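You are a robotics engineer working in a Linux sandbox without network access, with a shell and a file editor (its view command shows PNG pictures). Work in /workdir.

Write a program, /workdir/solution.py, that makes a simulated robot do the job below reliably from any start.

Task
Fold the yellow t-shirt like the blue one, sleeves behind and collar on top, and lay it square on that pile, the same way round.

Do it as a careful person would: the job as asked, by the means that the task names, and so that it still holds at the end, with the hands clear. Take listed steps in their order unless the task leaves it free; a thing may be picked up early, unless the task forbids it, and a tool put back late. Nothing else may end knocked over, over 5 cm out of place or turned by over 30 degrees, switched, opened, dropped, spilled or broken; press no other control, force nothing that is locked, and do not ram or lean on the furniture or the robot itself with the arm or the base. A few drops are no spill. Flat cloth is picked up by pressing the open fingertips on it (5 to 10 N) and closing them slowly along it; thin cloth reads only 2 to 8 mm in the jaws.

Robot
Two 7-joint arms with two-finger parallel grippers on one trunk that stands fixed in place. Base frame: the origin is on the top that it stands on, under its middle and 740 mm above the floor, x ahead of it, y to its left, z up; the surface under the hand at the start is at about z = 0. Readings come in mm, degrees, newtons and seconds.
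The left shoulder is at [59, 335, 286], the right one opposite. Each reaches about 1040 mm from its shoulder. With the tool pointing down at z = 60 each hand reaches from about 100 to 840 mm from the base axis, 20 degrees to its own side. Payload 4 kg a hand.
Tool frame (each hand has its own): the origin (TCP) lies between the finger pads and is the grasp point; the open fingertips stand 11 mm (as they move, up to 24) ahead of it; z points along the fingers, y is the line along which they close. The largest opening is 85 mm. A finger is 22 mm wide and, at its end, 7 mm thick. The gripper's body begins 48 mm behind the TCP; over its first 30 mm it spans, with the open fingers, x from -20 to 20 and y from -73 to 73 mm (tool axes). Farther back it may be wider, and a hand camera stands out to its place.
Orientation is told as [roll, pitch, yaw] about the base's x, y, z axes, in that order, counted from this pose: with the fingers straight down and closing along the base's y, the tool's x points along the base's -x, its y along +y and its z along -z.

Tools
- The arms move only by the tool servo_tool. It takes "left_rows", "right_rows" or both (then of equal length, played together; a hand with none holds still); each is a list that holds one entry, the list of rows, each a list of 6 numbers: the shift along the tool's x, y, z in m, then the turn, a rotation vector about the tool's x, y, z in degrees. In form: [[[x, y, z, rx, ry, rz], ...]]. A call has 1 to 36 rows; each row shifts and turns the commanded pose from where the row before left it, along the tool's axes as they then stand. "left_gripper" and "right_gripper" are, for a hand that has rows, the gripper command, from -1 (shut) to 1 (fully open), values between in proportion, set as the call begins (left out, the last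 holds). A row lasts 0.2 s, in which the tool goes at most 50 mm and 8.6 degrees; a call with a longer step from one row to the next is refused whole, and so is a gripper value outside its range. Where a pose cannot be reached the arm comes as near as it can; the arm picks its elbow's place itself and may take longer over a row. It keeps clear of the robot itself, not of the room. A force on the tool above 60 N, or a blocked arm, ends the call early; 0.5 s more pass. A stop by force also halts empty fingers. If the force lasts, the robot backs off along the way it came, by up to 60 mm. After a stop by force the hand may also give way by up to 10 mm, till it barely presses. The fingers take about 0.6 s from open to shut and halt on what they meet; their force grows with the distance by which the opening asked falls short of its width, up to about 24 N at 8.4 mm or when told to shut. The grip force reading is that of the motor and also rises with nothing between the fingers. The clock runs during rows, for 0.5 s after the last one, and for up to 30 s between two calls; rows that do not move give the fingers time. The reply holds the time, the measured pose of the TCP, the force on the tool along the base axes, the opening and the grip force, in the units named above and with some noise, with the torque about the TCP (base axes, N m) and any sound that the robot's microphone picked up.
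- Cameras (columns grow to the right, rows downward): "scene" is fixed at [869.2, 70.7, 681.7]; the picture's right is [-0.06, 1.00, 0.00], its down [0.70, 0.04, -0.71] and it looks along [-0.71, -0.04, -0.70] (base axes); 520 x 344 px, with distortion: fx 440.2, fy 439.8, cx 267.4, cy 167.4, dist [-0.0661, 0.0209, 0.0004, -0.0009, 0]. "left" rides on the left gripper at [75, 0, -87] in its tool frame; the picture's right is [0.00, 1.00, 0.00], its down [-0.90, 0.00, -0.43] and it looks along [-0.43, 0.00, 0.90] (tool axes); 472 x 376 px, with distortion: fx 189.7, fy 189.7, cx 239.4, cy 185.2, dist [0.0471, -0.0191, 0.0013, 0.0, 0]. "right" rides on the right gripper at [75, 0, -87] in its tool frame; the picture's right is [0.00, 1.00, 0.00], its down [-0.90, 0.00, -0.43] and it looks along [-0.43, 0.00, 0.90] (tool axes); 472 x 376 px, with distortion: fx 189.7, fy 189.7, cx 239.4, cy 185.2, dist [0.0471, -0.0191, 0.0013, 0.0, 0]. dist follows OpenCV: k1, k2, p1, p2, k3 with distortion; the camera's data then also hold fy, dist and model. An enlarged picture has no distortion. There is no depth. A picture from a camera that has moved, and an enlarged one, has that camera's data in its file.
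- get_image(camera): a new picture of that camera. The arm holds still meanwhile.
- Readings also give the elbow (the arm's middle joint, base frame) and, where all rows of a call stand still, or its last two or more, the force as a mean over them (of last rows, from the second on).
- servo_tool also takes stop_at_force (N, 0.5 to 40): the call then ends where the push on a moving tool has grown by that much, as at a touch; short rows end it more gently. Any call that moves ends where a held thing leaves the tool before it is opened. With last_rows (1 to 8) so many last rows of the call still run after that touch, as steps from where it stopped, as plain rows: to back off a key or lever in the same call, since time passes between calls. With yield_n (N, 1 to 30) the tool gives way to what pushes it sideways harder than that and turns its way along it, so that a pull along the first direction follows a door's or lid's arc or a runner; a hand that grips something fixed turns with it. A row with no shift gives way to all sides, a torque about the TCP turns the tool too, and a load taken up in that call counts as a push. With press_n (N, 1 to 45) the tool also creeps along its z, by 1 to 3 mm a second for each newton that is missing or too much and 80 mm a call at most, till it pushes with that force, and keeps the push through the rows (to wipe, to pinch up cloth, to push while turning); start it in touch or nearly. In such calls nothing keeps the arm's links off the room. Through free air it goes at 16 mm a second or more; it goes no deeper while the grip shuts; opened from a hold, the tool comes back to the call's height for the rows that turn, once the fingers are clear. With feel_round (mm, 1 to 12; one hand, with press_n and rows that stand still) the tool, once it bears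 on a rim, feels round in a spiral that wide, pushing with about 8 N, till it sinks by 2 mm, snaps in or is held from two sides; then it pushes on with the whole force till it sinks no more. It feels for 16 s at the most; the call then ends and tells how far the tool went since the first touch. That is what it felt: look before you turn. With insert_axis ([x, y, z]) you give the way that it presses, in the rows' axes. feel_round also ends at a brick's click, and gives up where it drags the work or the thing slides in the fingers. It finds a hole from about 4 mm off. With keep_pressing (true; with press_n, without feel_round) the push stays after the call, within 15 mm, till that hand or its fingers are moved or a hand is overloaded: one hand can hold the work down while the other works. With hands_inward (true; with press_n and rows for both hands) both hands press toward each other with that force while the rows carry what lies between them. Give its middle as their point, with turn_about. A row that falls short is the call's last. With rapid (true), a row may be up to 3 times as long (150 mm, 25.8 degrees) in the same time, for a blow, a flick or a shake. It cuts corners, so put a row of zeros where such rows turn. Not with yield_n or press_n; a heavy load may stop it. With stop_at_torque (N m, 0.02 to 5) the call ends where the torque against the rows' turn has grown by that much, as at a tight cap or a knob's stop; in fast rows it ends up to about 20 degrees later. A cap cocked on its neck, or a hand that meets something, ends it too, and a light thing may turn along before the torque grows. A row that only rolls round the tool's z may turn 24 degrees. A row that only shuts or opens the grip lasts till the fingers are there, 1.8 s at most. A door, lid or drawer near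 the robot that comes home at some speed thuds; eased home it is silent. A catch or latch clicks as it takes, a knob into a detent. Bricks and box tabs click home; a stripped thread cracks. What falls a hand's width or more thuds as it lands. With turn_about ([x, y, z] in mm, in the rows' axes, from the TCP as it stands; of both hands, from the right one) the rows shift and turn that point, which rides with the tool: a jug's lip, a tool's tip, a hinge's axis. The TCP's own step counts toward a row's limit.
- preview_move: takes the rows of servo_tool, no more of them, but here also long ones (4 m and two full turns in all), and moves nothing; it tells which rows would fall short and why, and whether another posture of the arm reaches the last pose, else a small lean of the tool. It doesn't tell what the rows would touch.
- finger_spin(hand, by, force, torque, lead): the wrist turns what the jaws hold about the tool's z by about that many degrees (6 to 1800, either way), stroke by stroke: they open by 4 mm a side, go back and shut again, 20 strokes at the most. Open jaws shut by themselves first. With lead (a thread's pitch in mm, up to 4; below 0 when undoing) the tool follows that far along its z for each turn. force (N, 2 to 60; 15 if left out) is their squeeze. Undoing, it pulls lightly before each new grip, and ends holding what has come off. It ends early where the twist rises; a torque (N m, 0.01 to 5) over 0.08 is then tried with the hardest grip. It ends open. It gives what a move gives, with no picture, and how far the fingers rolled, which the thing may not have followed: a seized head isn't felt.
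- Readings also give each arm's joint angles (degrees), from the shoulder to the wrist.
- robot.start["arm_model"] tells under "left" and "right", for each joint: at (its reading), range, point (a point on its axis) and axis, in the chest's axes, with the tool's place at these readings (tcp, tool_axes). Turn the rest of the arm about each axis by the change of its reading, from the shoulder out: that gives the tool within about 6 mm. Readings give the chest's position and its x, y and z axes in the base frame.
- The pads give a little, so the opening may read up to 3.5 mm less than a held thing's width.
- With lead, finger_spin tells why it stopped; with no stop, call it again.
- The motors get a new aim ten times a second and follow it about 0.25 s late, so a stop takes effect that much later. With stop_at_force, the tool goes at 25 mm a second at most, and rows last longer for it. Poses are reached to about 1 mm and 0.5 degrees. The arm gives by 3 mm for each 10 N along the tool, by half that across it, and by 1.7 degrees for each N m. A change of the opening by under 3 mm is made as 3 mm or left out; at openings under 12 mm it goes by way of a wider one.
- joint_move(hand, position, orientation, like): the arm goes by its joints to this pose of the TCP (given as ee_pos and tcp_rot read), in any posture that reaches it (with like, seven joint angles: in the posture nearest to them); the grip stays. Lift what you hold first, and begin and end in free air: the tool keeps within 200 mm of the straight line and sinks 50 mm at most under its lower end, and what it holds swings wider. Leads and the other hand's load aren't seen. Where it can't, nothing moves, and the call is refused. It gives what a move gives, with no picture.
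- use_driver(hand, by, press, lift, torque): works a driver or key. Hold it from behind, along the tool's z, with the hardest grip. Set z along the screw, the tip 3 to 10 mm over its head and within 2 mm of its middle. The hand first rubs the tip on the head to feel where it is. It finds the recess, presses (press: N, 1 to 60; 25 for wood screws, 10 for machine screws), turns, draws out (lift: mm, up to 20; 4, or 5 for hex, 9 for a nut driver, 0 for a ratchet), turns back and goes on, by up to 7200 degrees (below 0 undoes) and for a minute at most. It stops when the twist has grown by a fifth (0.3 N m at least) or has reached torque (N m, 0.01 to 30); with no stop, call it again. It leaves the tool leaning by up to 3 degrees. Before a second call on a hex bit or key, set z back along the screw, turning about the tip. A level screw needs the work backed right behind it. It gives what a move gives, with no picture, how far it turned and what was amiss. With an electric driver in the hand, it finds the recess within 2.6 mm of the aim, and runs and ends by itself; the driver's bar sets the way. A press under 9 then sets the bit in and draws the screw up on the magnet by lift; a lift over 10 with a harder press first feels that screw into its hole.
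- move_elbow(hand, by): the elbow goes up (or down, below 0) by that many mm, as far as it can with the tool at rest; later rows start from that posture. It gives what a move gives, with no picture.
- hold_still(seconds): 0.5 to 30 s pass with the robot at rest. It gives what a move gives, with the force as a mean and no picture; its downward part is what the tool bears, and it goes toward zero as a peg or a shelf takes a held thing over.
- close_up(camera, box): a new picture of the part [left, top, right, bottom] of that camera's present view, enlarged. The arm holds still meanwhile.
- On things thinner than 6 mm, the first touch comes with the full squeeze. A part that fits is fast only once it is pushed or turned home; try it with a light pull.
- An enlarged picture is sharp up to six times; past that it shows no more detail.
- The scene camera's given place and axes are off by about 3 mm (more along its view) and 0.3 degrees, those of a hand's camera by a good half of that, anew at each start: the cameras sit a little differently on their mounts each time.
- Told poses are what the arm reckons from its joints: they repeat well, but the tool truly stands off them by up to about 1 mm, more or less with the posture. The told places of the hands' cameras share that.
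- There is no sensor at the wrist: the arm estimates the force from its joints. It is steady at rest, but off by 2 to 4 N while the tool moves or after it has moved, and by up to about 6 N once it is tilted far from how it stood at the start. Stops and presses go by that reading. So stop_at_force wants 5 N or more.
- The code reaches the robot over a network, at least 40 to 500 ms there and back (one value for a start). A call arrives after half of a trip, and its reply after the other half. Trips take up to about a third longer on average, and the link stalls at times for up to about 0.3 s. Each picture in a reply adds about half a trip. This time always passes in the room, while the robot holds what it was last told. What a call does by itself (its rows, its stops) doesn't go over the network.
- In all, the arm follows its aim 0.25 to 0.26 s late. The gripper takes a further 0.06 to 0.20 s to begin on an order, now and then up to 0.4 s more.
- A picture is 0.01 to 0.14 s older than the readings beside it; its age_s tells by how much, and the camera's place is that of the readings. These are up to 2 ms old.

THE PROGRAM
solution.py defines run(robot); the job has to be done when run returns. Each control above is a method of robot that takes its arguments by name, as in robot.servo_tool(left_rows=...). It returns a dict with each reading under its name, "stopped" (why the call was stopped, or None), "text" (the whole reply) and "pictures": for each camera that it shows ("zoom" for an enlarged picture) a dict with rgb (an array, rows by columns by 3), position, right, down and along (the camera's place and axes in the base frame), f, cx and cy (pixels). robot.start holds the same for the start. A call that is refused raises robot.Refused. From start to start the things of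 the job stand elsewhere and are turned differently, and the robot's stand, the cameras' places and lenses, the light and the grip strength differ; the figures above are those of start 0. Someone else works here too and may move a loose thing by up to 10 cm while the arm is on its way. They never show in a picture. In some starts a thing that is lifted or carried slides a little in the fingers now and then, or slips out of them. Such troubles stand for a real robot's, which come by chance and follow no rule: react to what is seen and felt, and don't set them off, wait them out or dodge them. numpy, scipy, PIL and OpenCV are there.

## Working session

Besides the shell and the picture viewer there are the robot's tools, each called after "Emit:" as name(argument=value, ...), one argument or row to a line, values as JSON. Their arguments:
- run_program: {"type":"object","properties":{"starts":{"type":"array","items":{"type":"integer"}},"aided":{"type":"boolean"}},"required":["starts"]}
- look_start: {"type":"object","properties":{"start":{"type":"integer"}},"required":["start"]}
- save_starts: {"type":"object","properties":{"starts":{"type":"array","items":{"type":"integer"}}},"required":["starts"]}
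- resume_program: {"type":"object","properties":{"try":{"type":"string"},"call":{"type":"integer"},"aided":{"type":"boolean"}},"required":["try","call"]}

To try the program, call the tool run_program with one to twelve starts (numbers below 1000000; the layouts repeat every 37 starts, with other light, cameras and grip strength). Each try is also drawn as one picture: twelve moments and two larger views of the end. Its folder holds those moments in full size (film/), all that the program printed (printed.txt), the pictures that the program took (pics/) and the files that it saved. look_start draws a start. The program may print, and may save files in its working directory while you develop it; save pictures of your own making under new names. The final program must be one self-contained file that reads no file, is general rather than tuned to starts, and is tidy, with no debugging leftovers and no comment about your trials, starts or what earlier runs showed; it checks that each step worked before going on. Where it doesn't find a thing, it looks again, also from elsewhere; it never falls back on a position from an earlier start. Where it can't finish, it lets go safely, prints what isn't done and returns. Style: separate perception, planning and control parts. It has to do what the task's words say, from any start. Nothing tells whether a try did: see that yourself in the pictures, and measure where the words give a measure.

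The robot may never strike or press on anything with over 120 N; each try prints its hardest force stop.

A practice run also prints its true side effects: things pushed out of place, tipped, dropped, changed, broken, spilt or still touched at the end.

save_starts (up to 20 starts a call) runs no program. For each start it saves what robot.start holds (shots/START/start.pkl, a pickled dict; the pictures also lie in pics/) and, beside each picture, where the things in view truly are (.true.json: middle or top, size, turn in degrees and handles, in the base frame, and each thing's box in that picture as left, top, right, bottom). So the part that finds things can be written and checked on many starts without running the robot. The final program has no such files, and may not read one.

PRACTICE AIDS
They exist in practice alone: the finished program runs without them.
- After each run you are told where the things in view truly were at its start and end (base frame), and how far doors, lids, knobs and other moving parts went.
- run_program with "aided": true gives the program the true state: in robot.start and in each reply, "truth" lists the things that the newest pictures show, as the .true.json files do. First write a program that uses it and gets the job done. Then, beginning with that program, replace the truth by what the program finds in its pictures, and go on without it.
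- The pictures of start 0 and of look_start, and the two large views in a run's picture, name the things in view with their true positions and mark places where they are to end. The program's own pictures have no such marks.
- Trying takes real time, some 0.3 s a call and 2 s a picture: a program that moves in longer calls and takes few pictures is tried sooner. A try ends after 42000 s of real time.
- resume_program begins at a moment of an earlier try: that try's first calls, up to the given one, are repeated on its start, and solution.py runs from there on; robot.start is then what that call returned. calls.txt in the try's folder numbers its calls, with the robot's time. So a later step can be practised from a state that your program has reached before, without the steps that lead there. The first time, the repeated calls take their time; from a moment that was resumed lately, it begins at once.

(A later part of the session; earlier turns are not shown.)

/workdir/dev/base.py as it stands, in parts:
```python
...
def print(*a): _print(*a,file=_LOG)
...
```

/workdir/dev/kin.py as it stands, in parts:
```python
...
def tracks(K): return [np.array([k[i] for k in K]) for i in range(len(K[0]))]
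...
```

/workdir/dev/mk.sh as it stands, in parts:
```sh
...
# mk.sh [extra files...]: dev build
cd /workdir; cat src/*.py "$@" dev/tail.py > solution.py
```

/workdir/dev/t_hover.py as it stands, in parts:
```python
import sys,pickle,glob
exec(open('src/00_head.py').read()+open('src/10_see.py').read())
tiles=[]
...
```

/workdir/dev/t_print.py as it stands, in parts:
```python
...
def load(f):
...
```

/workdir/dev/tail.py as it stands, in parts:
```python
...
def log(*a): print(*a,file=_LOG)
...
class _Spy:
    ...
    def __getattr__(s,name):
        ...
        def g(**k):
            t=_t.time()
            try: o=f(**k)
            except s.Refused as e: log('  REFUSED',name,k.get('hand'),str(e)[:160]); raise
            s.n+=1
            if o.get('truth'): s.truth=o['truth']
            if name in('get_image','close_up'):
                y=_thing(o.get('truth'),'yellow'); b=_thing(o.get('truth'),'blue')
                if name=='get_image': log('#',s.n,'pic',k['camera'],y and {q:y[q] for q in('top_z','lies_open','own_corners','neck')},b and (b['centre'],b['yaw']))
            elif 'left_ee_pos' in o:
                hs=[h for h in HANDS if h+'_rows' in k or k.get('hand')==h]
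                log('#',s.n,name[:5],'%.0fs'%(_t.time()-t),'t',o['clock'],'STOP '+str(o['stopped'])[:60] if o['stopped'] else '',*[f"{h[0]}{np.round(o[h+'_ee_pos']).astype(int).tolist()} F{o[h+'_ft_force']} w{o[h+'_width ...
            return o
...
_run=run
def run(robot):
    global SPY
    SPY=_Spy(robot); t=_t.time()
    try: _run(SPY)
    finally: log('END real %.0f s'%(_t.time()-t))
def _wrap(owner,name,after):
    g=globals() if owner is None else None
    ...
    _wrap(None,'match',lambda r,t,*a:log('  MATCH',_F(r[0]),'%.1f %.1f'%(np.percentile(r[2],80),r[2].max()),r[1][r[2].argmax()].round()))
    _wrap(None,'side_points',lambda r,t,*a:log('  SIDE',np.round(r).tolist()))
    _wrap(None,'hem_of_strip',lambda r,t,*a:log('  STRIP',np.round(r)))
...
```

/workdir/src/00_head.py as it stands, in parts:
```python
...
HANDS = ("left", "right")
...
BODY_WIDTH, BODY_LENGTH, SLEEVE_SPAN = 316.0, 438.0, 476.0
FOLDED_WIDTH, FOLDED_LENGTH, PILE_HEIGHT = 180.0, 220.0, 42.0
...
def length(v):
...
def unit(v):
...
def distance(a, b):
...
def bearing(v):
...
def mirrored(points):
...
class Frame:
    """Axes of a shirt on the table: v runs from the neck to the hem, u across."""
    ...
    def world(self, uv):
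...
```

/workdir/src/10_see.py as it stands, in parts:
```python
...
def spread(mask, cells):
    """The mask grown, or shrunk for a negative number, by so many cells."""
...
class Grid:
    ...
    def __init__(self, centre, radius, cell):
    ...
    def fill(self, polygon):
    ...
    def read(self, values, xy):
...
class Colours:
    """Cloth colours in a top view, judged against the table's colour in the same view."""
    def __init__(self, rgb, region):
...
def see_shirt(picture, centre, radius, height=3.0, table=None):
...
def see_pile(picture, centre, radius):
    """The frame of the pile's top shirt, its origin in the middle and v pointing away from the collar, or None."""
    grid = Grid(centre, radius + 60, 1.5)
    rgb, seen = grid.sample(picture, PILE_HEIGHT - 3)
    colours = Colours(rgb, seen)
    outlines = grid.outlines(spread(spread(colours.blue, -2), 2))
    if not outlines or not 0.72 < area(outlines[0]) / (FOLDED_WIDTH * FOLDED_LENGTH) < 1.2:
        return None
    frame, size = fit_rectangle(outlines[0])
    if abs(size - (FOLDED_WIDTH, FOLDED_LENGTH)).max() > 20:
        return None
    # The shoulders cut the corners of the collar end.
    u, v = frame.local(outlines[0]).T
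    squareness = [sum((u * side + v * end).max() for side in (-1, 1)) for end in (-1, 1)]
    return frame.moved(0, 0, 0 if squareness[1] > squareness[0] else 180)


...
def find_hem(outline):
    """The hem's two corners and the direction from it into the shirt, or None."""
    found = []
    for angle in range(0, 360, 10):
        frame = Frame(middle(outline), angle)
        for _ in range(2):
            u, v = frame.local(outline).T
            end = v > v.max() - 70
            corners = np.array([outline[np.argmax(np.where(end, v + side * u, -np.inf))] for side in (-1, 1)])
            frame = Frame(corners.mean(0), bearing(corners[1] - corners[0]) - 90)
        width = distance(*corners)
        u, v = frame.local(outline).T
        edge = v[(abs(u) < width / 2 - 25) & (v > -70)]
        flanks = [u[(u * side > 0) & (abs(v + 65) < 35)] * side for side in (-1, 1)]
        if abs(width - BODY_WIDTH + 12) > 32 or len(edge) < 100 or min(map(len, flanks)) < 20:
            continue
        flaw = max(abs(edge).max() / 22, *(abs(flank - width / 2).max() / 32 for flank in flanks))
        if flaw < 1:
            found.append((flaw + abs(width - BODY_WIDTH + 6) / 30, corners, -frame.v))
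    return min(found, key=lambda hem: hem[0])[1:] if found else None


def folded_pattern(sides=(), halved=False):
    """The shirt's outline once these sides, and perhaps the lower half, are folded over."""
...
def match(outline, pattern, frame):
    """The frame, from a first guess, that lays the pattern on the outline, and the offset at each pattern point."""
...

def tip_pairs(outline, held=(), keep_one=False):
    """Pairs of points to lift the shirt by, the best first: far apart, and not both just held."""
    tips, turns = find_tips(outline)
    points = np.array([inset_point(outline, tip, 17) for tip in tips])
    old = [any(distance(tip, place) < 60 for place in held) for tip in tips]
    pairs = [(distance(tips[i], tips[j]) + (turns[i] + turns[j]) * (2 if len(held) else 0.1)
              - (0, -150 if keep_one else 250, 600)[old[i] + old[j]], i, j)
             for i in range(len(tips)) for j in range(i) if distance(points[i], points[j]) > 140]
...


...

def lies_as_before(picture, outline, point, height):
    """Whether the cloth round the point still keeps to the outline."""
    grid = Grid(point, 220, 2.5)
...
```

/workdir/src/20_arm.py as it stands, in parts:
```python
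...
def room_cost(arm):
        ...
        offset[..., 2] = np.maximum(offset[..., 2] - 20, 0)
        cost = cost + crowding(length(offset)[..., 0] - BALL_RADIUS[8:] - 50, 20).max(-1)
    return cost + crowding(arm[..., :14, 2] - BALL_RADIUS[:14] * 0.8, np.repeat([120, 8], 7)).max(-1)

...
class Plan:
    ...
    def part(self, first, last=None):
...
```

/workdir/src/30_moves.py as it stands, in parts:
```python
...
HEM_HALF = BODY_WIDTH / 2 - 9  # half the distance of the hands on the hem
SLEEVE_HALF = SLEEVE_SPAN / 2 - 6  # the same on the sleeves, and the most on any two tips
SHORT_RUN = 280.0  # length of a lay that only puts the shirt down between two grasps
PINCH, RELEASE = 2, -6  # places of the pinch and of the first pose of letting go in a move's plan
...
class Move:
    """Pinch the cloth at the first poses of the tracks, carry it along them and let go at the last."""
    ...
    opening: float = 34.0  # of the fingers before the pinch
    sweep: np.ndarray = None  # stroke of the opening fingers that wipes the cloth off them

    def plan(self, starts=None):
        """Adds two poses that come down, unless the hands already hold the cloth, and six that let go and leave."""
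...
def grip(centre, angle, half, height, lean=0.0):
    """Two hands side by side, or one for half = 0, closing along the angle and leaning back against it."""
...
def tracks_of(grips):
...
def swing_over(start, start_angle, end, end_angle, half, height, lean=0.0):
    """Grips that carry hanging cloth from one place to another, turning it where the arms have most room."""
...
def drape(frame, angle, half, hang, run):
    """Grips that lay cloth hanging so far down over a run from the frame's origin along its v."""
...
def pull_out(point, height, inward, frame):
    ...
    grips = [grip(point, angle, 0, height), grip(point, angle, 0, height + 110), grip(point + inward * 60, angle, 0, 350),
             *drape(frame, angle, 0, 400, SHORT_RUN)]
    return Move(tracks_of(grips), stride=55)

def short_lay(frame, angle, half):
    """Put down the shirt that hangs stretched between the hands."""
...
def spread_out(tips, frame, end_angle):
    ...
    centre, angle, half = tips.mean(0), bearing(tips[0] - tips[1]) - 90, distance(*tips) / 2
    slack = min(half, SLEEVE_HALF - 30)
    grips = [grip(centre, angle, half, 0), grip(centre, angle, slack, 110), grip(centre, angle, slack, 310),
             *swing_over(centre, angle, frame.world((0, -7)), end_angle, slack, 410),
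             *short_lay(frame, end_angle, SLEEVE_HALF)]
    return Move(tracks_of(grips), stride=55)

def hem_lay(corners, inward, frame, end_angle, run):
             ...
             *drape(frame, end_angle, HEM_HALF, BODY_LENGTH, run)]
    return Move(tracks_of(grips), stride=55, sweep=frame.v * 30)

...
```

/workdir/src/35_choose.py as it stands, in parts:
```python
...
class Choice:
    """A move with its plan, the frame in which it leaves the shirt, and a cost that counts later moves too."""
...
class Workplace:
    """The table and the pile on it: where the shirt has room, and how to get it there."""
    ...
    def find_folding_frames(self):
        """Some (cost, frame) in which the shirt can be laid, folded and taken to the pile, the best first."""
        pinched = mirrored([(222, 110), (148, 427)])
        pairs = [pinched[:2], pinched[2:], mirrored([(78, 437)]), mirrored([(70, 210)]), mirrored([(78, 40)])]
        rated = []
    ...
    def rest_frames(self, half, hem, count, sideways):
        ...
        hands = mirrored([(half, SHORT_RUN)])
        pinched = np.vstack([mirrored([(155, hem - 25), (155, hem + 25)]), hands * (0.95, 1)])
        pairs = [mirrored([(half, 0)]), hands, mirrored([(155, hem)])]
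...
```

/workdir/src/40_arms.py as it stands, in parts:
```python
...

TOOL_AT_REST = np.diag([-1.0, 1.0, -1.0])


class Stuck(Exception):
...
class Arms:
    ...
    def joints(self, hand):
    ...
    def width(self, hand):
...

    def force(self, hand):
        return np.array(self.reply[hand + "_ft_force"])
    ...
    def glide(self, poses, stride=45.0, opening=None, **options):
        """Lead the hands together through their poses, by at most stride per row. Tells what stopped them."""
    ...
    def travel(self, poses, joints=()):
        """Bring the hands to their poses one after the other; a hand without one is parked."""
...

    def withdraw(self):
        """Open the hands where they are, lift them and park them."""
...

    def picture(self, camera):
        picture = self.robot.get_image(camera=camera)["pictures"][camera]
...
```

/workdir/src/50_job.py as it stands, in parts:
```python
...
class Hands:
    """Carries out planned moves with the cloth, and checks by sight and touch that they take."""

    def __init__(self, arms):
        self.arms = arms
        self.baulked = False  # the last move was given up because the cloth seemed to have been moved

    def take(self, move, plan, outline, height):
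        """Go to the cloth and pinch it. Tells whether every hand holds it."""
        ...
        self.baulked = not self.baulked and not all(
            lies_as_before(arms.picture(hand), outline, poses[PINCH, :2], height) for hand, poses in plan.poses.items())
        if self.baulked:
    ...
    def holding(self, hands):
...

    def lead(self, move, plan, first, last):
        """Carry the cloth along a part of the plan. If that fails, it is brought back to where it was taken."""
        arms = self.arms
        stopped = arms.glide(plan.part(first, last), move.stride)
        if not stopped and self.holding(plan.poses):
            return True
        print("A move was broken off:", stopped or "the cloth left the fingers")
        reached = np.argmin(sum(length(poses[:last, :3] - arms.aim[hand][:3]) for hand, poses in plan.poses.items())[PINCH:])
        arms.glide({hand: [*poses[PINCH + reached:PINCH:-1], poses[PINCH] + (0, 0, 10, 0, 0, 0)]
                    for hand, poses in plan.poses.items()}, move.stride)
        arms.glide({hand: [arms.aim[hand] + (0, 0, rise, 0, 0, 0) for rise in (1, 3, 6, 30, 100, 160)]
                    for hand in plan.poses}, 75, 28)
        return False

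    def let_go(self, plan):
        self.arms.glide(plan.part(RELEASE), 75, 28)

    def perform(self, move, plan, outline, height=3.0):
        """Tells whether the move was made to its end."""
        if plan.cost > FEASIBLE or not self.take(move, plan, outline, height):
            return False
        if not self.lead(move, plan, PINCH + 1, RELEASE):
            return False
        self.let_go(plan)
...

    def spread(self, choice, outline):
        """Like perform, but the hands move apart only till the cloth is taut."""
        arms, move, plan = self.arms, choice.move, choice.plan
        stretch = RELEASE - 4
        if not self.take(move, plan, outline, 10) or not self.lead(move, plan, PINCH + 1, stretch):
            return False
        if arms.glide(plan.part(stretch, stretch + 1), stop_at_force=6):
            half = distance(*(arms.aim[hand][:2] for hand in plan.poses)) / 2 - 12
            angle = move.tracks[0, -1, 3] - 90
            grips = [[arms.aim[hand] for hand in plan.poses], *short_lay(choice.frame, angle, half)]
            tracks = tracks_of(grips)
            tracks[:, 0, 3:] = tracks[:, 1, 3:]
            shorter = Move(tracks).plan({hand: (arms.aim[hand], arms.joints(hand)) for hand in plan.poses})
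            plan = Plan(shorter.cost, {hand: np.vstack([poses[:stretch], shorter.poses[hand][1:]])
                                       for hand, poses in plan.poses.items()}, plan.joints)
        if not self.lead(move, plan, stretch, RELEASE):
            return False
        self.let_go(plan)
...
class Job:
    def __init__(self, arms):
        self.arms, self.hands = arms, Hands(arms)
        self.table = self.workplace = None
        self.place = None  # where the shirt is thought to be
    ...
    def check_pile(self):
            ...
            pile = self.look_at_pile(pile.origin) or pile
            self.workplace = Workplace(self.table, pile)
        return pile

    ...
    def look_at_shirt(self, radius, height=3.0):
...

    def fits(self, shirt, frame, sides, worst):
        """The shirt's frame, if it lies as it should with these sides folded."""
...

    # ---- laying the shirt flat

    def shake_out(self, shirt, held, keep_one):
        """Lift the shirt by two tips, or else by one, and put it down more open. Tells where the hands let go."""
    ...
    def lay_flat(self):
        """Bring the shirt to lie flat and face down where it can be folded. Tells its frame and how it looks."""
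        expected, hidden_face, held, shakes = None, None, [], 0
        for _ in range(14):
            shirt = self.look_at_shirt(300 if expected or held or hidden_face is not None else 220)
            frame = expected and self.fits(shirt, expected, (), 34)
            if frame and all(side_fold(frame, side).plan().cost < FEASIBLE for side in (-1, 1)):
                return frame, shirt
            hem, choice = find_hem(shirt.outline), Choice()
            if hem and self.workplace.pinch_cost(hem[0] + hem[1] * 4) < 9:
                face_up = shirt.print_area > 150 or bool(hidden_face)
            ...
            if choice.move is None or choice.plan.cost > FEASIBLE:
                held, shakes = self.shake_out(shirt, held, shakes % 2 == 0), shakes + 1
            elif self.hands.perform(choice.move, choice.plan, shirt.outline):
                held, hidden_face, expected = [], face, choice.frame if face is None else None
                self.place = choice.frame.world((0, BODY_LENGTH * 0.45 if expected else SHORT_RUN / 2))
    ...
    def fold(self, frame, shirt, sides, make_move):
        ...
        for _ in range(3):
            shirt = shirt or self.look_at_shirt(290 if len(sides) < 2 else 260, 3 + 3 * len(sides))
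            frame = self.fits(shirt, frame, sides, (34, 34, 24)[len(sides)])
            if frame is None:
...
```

```bash
cd /workdir && python3 - <<'E'
def sub(f,*pairs):
    s=open(f).read()
    for a,b in zip(pairs[::2],pairs[1::2]):
        assert s.count(a)==1,(f,a,s.count(a)); s=s.replace(a,b)
    open(f,'w').write(s)
open('dev/ed.py','w').write('''def sub(f,*pairs):
    f='/workdir/'+f; s=open(f).read()
    for a,b in zip(pairs[::2],pairs[1::2]):
        assert s.count(a)==1,(f,a,s.count(a)); s=s.replace(a,b)
    open(f,'w').write(s)
def between(f,a,b,new):
    f='/workdir/'+f; s=open(f).read(); i=s.index(a); j=s.index(b,i) if b else len(s); open(f,'w').write(s[:i]+new+s[j:])
''')
exec(open('dev/ed.py').read())
sub('src/10_see.py','def lies_as_before(picture, outline, point, height):','def lies_as_before(picture, outline, point, height, table):',
'''    colours = Colours(rgb, seen)
    before = grid''','''    seen &= grid.fill(table) | spread(grid.fill(outline), 30) & (height > PILE_HEIGHT)
    colours = Colours(rgb, seen)
    before = grid''',
'''        flaw = max(abs(edge).max() / 22, *(abs(flank - width / 2).max() / 32 for flank in flanks))
        if flaw < 1:
            found.append((flaw + abs(width - BODY_WIDTH + 6) / 30, corners, -frame.v))''',
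'''        flaws = sorted(abs(flank - width / 2).max() / 32 for flank in flanks)
        flaw = max(abs(edge).max() / 22, flaws[0], min(flaws[1], 2 * flaws[0] + abs(edge).max() / 20))
        if flaw < 1:
            found.append((flaw + min(flaws[1], 2) + abs(width - BODY_WIDTH + 6) / 30, corners, -frame.v))''')
sub('src/20_arm.py','BALL_RADIUS[8:] - 50, 20)','BALL_RADIUS[8:] - 62, 20)')
sub('src/30_moves.py','''    slack = min(half, SLEEVE_HALF - 30)
    grips = [grip(centre, angle, half, 0), grip(centre, angle, slack, 110), grip(centre, angle, slack, 310),
             *swing_over(centre, angle, frame.world((0, -7)), end_angle, slack, 410),
             *short_lay(frame, end_angle, SLEEVE_HALF)]
    return Move(tracks_of(grips), stride=55)''','''    slack = min(half, SLEEVE_HALF - 40)
    grips = [grip(centre, angle, half, 0), grip(centre, angle, slack, 110), grip(centre, angle, max(slack, 125), 300),
             *swing_over(centre, angle, frame.world((0, -7)), end_angle, max(slack, 140), 380),
             *short_lay(frame, end_angle, SLEEVE_HALF)]
    return Move(tracks_of(grips), stride=55, opens_out=True)''',
'''    sweep: np.ndarray = None  # stroke of the opening fingers that wipes the cloth off them
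''','''    sweep: np.ndarray = None  # stroke of the opening fingers that wipes the cloth off them
    opens_out: bool = False  # it is worth finishing even with one hand
''',
'''             *drape(frame, angle, 0, 400, SHORT_RUN)]
    return Move(tracks_of(grips), stride=55)''','''             *drape(frame, angle, 0, 400, SHORT_RUN)]
    return Move(tracks_of(grips), stride=55, opens_out=True)''',
'stride=55, sweep=frame.v * 30)','stride=55, sweep=frame.v * 30, opens_out=True)',
'SLEEVE_HALF = SLEEVE_SPAN / 2 - 6 ','SLEEVE_HALF = SLEEVE_SPAN / 2 - 10 ')
sub('src/35_choose.py','''        pinched = mirrored([(222, 110), (148, 427)])
        pairs = [pinched[:2], pinched[2:], ''','''        pinched = mirrored([(222, 110), (148, 427), (148, 465)])
        pairs = [pinched[:2], pinched[3:5], ''',
'hands * (0.95, 1)])','hands * (0.95, 1.1)])')
between('src/50_job.py','    def __init__(self, arms):\n        self.arms = arms\n        self.baulked','    def take(','''    def __init__(self, arms, table):
        self.arms, self.table = arms, table
        self.baulked = False  # the last move was given up because the cloth seemed to have been moved

''')
sub('src/50_job.py','''            lies_as_before(arms.picture(hand), outline, poses[PINCH, :2], height) for hand, poses in plan.poses.items())''',
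'''            lies_as_before(arms.picture(hand), outline, poses[PINCH, :2], height, self.table)
            for hand, poses in plan.poses.items())''',
'''        self.arms, self.hands = arms, Hands(arms)
        self.table = self.workplace = None''','''        self.arms = arms
        self.hands = self.table = self.workplace = None''',
'''        self.workplace = Workplace(self.table, pile)
        self.place = next(''','''        self.hands, self.workplace = Hands(self.arms, self.table), Workplace(self.table, pile)
        self.place = next(''')
between('src/50_job.py','    def lead(self','    def perform(','''    def lead(self, move, plan, first, last):
        """Carry the cloth along a part of the plan. Tells whether it is still held; if not, it has been put down."""
        arms = self.arms
        stopped = arms.glide(plan.part(first, last), move.stride)
        if not stopped and self.holding(plan.poses):
            return True
        print("A move was broken off:", stopped or "the cloth left the fingers")
        reached = PINCH + np.argmin(sum(length(poses[PINCH:last, :3] - arms.aim[hand][:3])
                                        for hand, poses in plan.poses.items()))
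        if move.opens_out and not self.holding(plan.poses):
            arms.glide({hand: poses[min(reached + 1, len(poses) + RELEASE - 1):RELEASE]
                        for hand, poses in plan.poses.items()}, move.stride)
        else:
            arms.glide({hand: [*poses[reached:PINCH:-1], poses[PINCH] + (0, 0, 15, 0, 0, 0)]
                        for hand, poses in plan.poses.items()}, move.stride)
        arms.lift_off(plan.poses)
        return False

    def let_go(self, plan):
        if self.arms.glide(plan.part(RELEASE), 75, RELEASE_OPENING):
            self.arms.lift_off(plan.poses)

''')
between('src/50_job.py','    def spread(self, choice','        if not self.lead(move, plan, stretch, RELEASE)','''    def spread(self, choice, outline):
        """Like perform, but the hands move apart only till the cloth is taut, and less far if their hold is weak."""
        arms, move, plan = self.arms, choice.move, choice.plan
        stretch = RELEASE - 4
        if not self.take(move, plan, outline, 10) or not self.lead(move, plan, PINCH + 1, stretch):
            return False
        narrow, wide = (distance(*move.tracks[:, step, :2]) for step in (-5, -4))
        weak = min(arms.grip_force(hand) for hand in plan.poses) < 15
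        share = max((wide - 55 * weak - narrow) / (wide - narrow), 0.1)
        taut = arms.glide({hand: [poses[stretch - 1] * (1 - share) + poses[stretch] * share]
                           for hand, poses in plan.poses.items()}, stop_at_force=5)
        if taut or weak:
            half = distance(*(arms.aim[hand][:2] for hand in plan.poses)) / 2 - (6 if taut else 0)
            lay = short_lay(choice.frame, move.tracks[0, -1, 3] - 90, half)
            narrower = Move(tracks_of(lay[:1] + lay)).plan({hand: (arms.aim[hand], arms.joints(hand)) for hand in plan.poses})
            plan.poses = {hand: np.vstack([poses[:stretch], narrower.poses[hand][1:]]) for hand, poses in plan.poses.items()}
''')
between('src/50_job.py','    def fits(self','    # ---- laying','''    def fits(self, shirt, frame, sides):
        """The shirt's frame, if it lies face down as it should with these sides folded."""
        frame, flaw = fit_pattern(shirt.outline, sides, frame)
        return frame if flaw < self.leeway and shirt.print_area < 150 else None

''')
sub('src/50_job.py','self.fits(shirt, expected, (), 34)','self.fits(shirt, expected, ())','self.fits(shirt, frame, sides, (34, 34, 24)[len(sides)])','self.fits(shirt, frame, sides)',
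'self.look_at_shirt(300 if expected','self.look_at_shirt(325 if expected','self.look_at_shirt(290 if len(sides) < 2 else 260,','self.look_at_shirt(315 if len(sides) < 2 else 275,',
'''            hem, choice = find_hem(shirt.outline), Choice()
''','''            if expected:
                self.leeway += 0.05
            hem, choice = find_hem(shirt.outline) if lays < 4 else None, Choice()
''','held, shakes = None, None, [], 0','held, shakes, lays = None, None, [], 0, 0',
'held, shakes = self.shake_out(shirt, held, shakes % 2 == 0), shakes + 1','held, shakes, lays = self.shake_out(shirt, held, shakes % 2 == 0), shakes + 1, 0',
'held, hidden_face, expected = [], face, choice.frame if face is None else None','held, hidden_face, expected, lays = [], face, choice.frame if face is None else None, lays + 1')
sub('src/10_see.py','''def tip_pairs(''','''def fit_pattern(outline, sides, guess):
    """The shirt's frame with these sides folded, and its worst flaw as a share of what may pass.

    The tip of a sleeve that is not yet folded may be turned under: the fold takes it along.
    """
    frame, uv, gaps = match(outline, folded_pattern(sides), guess)
    on_sleeve = (abs(uv[:, 0]) > BODY_WIDTH / 2 - 12) & (uv[:, 1] < 215) & ~np.isin(np.sign(uv[:, 0]), sides)
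    return frame, max(np.percentile(gaps[~on_sleeve], 80) / 9, (gaps / np.where(on_sleeve, 58, 22)).max())


def tip_pairs(''')
between('src/40_arms.py','    def withdraw(self)','    def picture(','''    def lift_off(self, hands):
        """Open the hands where they are and lift them, each as far as it can."""
        self.glide({hand: [self.aim[hand] + (0, 0, rise, 0, 0, 0) for rise in (1, 3, 6, 20)] for hand in hands},
                   opening=RELEASE_OPENING)
        for hand in hands:
            above = self.aim[hand] * (1, 1, 0, 1, 1, 1) + (0, 0, max(self.aim[hand][2], 180), 0, 0, 0)
            if self.glide({hand: [above]}, 70):
                self.glide({hand: [above + np.r_[50 * unit((350, 0) - above[:2]), 0, 0, 0, 0]]}, 70)

    def withdraw(self):
        """Let go of anything that is held, and park the hands."""
        try:
            low = [hand for hand in HANDS if self.width(hand) < 15 or self.aim[hand][2] < 120]
            if low:
                self.lift_off(low)
            self.travel({})
        except (Stuck, self.robot.Refused):
            print("The arms could not be parked.")

''')
sub('src/40_arms.py','''    def force(self, hand):''','''    def grip_force(self, hand):
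        return self.reply[hand + "_grasp_force"]

    def force(self, hand):''','TOOL_AT_REST = np.diag([-1.0, 1.0, -1.0])\n','TOOL_AT_REST = np.diag([-1.0, 1.0, -1.0])\nRELEASE_OPENING = 28.0\n')
sub('dev/tail.py',''' w{o[h+'_width']}" for h in hs])''',''' w{o[h+'_width']} g{o[h+'_grasp_force']:.0f}" for h in hs],*[str(v)[:200] for q,v in o.items() if 'reach' in q or 'short' in q])
                if o['clock']>LIMIT+s.start['clock']: raise SystemExit_('dev limit')''',
'_np=[0]\n','_np=[0]\nLIMIT=globals().get("LIMIT",480)\nclass SystemExit_(Exception): pass\n',
'    try: _run(SPY)\n','    try: _run(SPY)\n    except SystemExit_ as e: print(e)\n',
"_wrap(None,'side_points'","_wrap(None,'fit_pattern',lambda r,t,*a:log('  flaw %.2f'%r[1]))\n    _wrap(None,'side_points'")
E
cat > dev/t_fit.py <<'E'
import sys,pickle,glob
exec(open('src/00_head.py').read()+open('src/10_see.py').read())
for f in sorted(glob.glob('runs/018*/k*hover.pkl')): print(lies_as_before(*pickle.load(open(f,'rb')),np.array([[750, -423], [750, 600], [-40, 600], [-40, -409]])),end=' ')
for s,ks in((1998,(1,2,4,6)),(2011,(2,3,5,7)),(2000,(3,4,5,7,10,19)),(2001,(2,3,4,5,6,7,9))):
    print('\n',s,end=' ')
    for k in ks:
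        L=pickle.load(open('runs/018_start%d/k%02d_look.pkl'%(s,k),'rb')); S=see_shirt(L['p'],L['c'],L['r'],L['h'],L['table']); h=find_hem(S.outline)
        print(k,h and '%s %.2f'%(h[0].round().tolist(),fit_pattern(S.outline,(),Frame(np.zeros(2),bearing(-h[1])))[1]),end=' | ')
E
python3 dev/t_fit.py
```

```text
True True True True True 
 1998 1 None | 2 [[252.0, -96.0], [560.0, -99.0]] 9.35 | 4 [[669.0, 157.0], [367.0, 253.0]] 0.87 | 6 [[656.0, 155.0], [362.0, 261.0]] 0.83 | 
 2011 2 [[392.0, 245.0], [103.0, 157.0]] 9.15 | 3 [[327.0, 333.0], [50.0, 200.0]] 0.77 | 5 [[332.0, 329.0], [42.0, 195.0]] 0.67 | 7 [[326.0, 330.0], [47.0, 194.0]] 0.94 | 
 2000 3 None | 4 None | 5 [[457.0, 5.0], [149.0, 71.0]] 7.93 | 7 [[152.0, 74.0], [-19.0, -188.0]] 3.33 | 10 [[144.0, 74.0], [-27.0, -189.0]] 1.15 | 19 [[153.0, 67.0], [-33.0, -180.0]] 0.80 | 
 2001 2 None | 3 None | 4 None | 5 None | 6 None | 7 [[134.0, -136.0], [444.0, -112.0]] 7.60 | 9 [[519.0, 159.0], [222.0, 249.0]] 0.85 | 
```

```bash
cd /workdir && ls && wc -l src/*.py && cat dev/mk.sh
```

```text
dev
pics
runs
shots
solution.py
src
src_bak1
start0
tmp
   97 src/00_head.py
  348 src/10_see.py
  254 src/20_arm.py
  147 src/30_moves.py
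  169 src/35_choose.py
  155 src/40_arms.py
  292 src/50_job.py
 1462 total
#!/bin/bash
# mk.sh [extra files...]: dev build
cd /workdir; cat src/*.py "$@" dev/tail.py > solution.py
```

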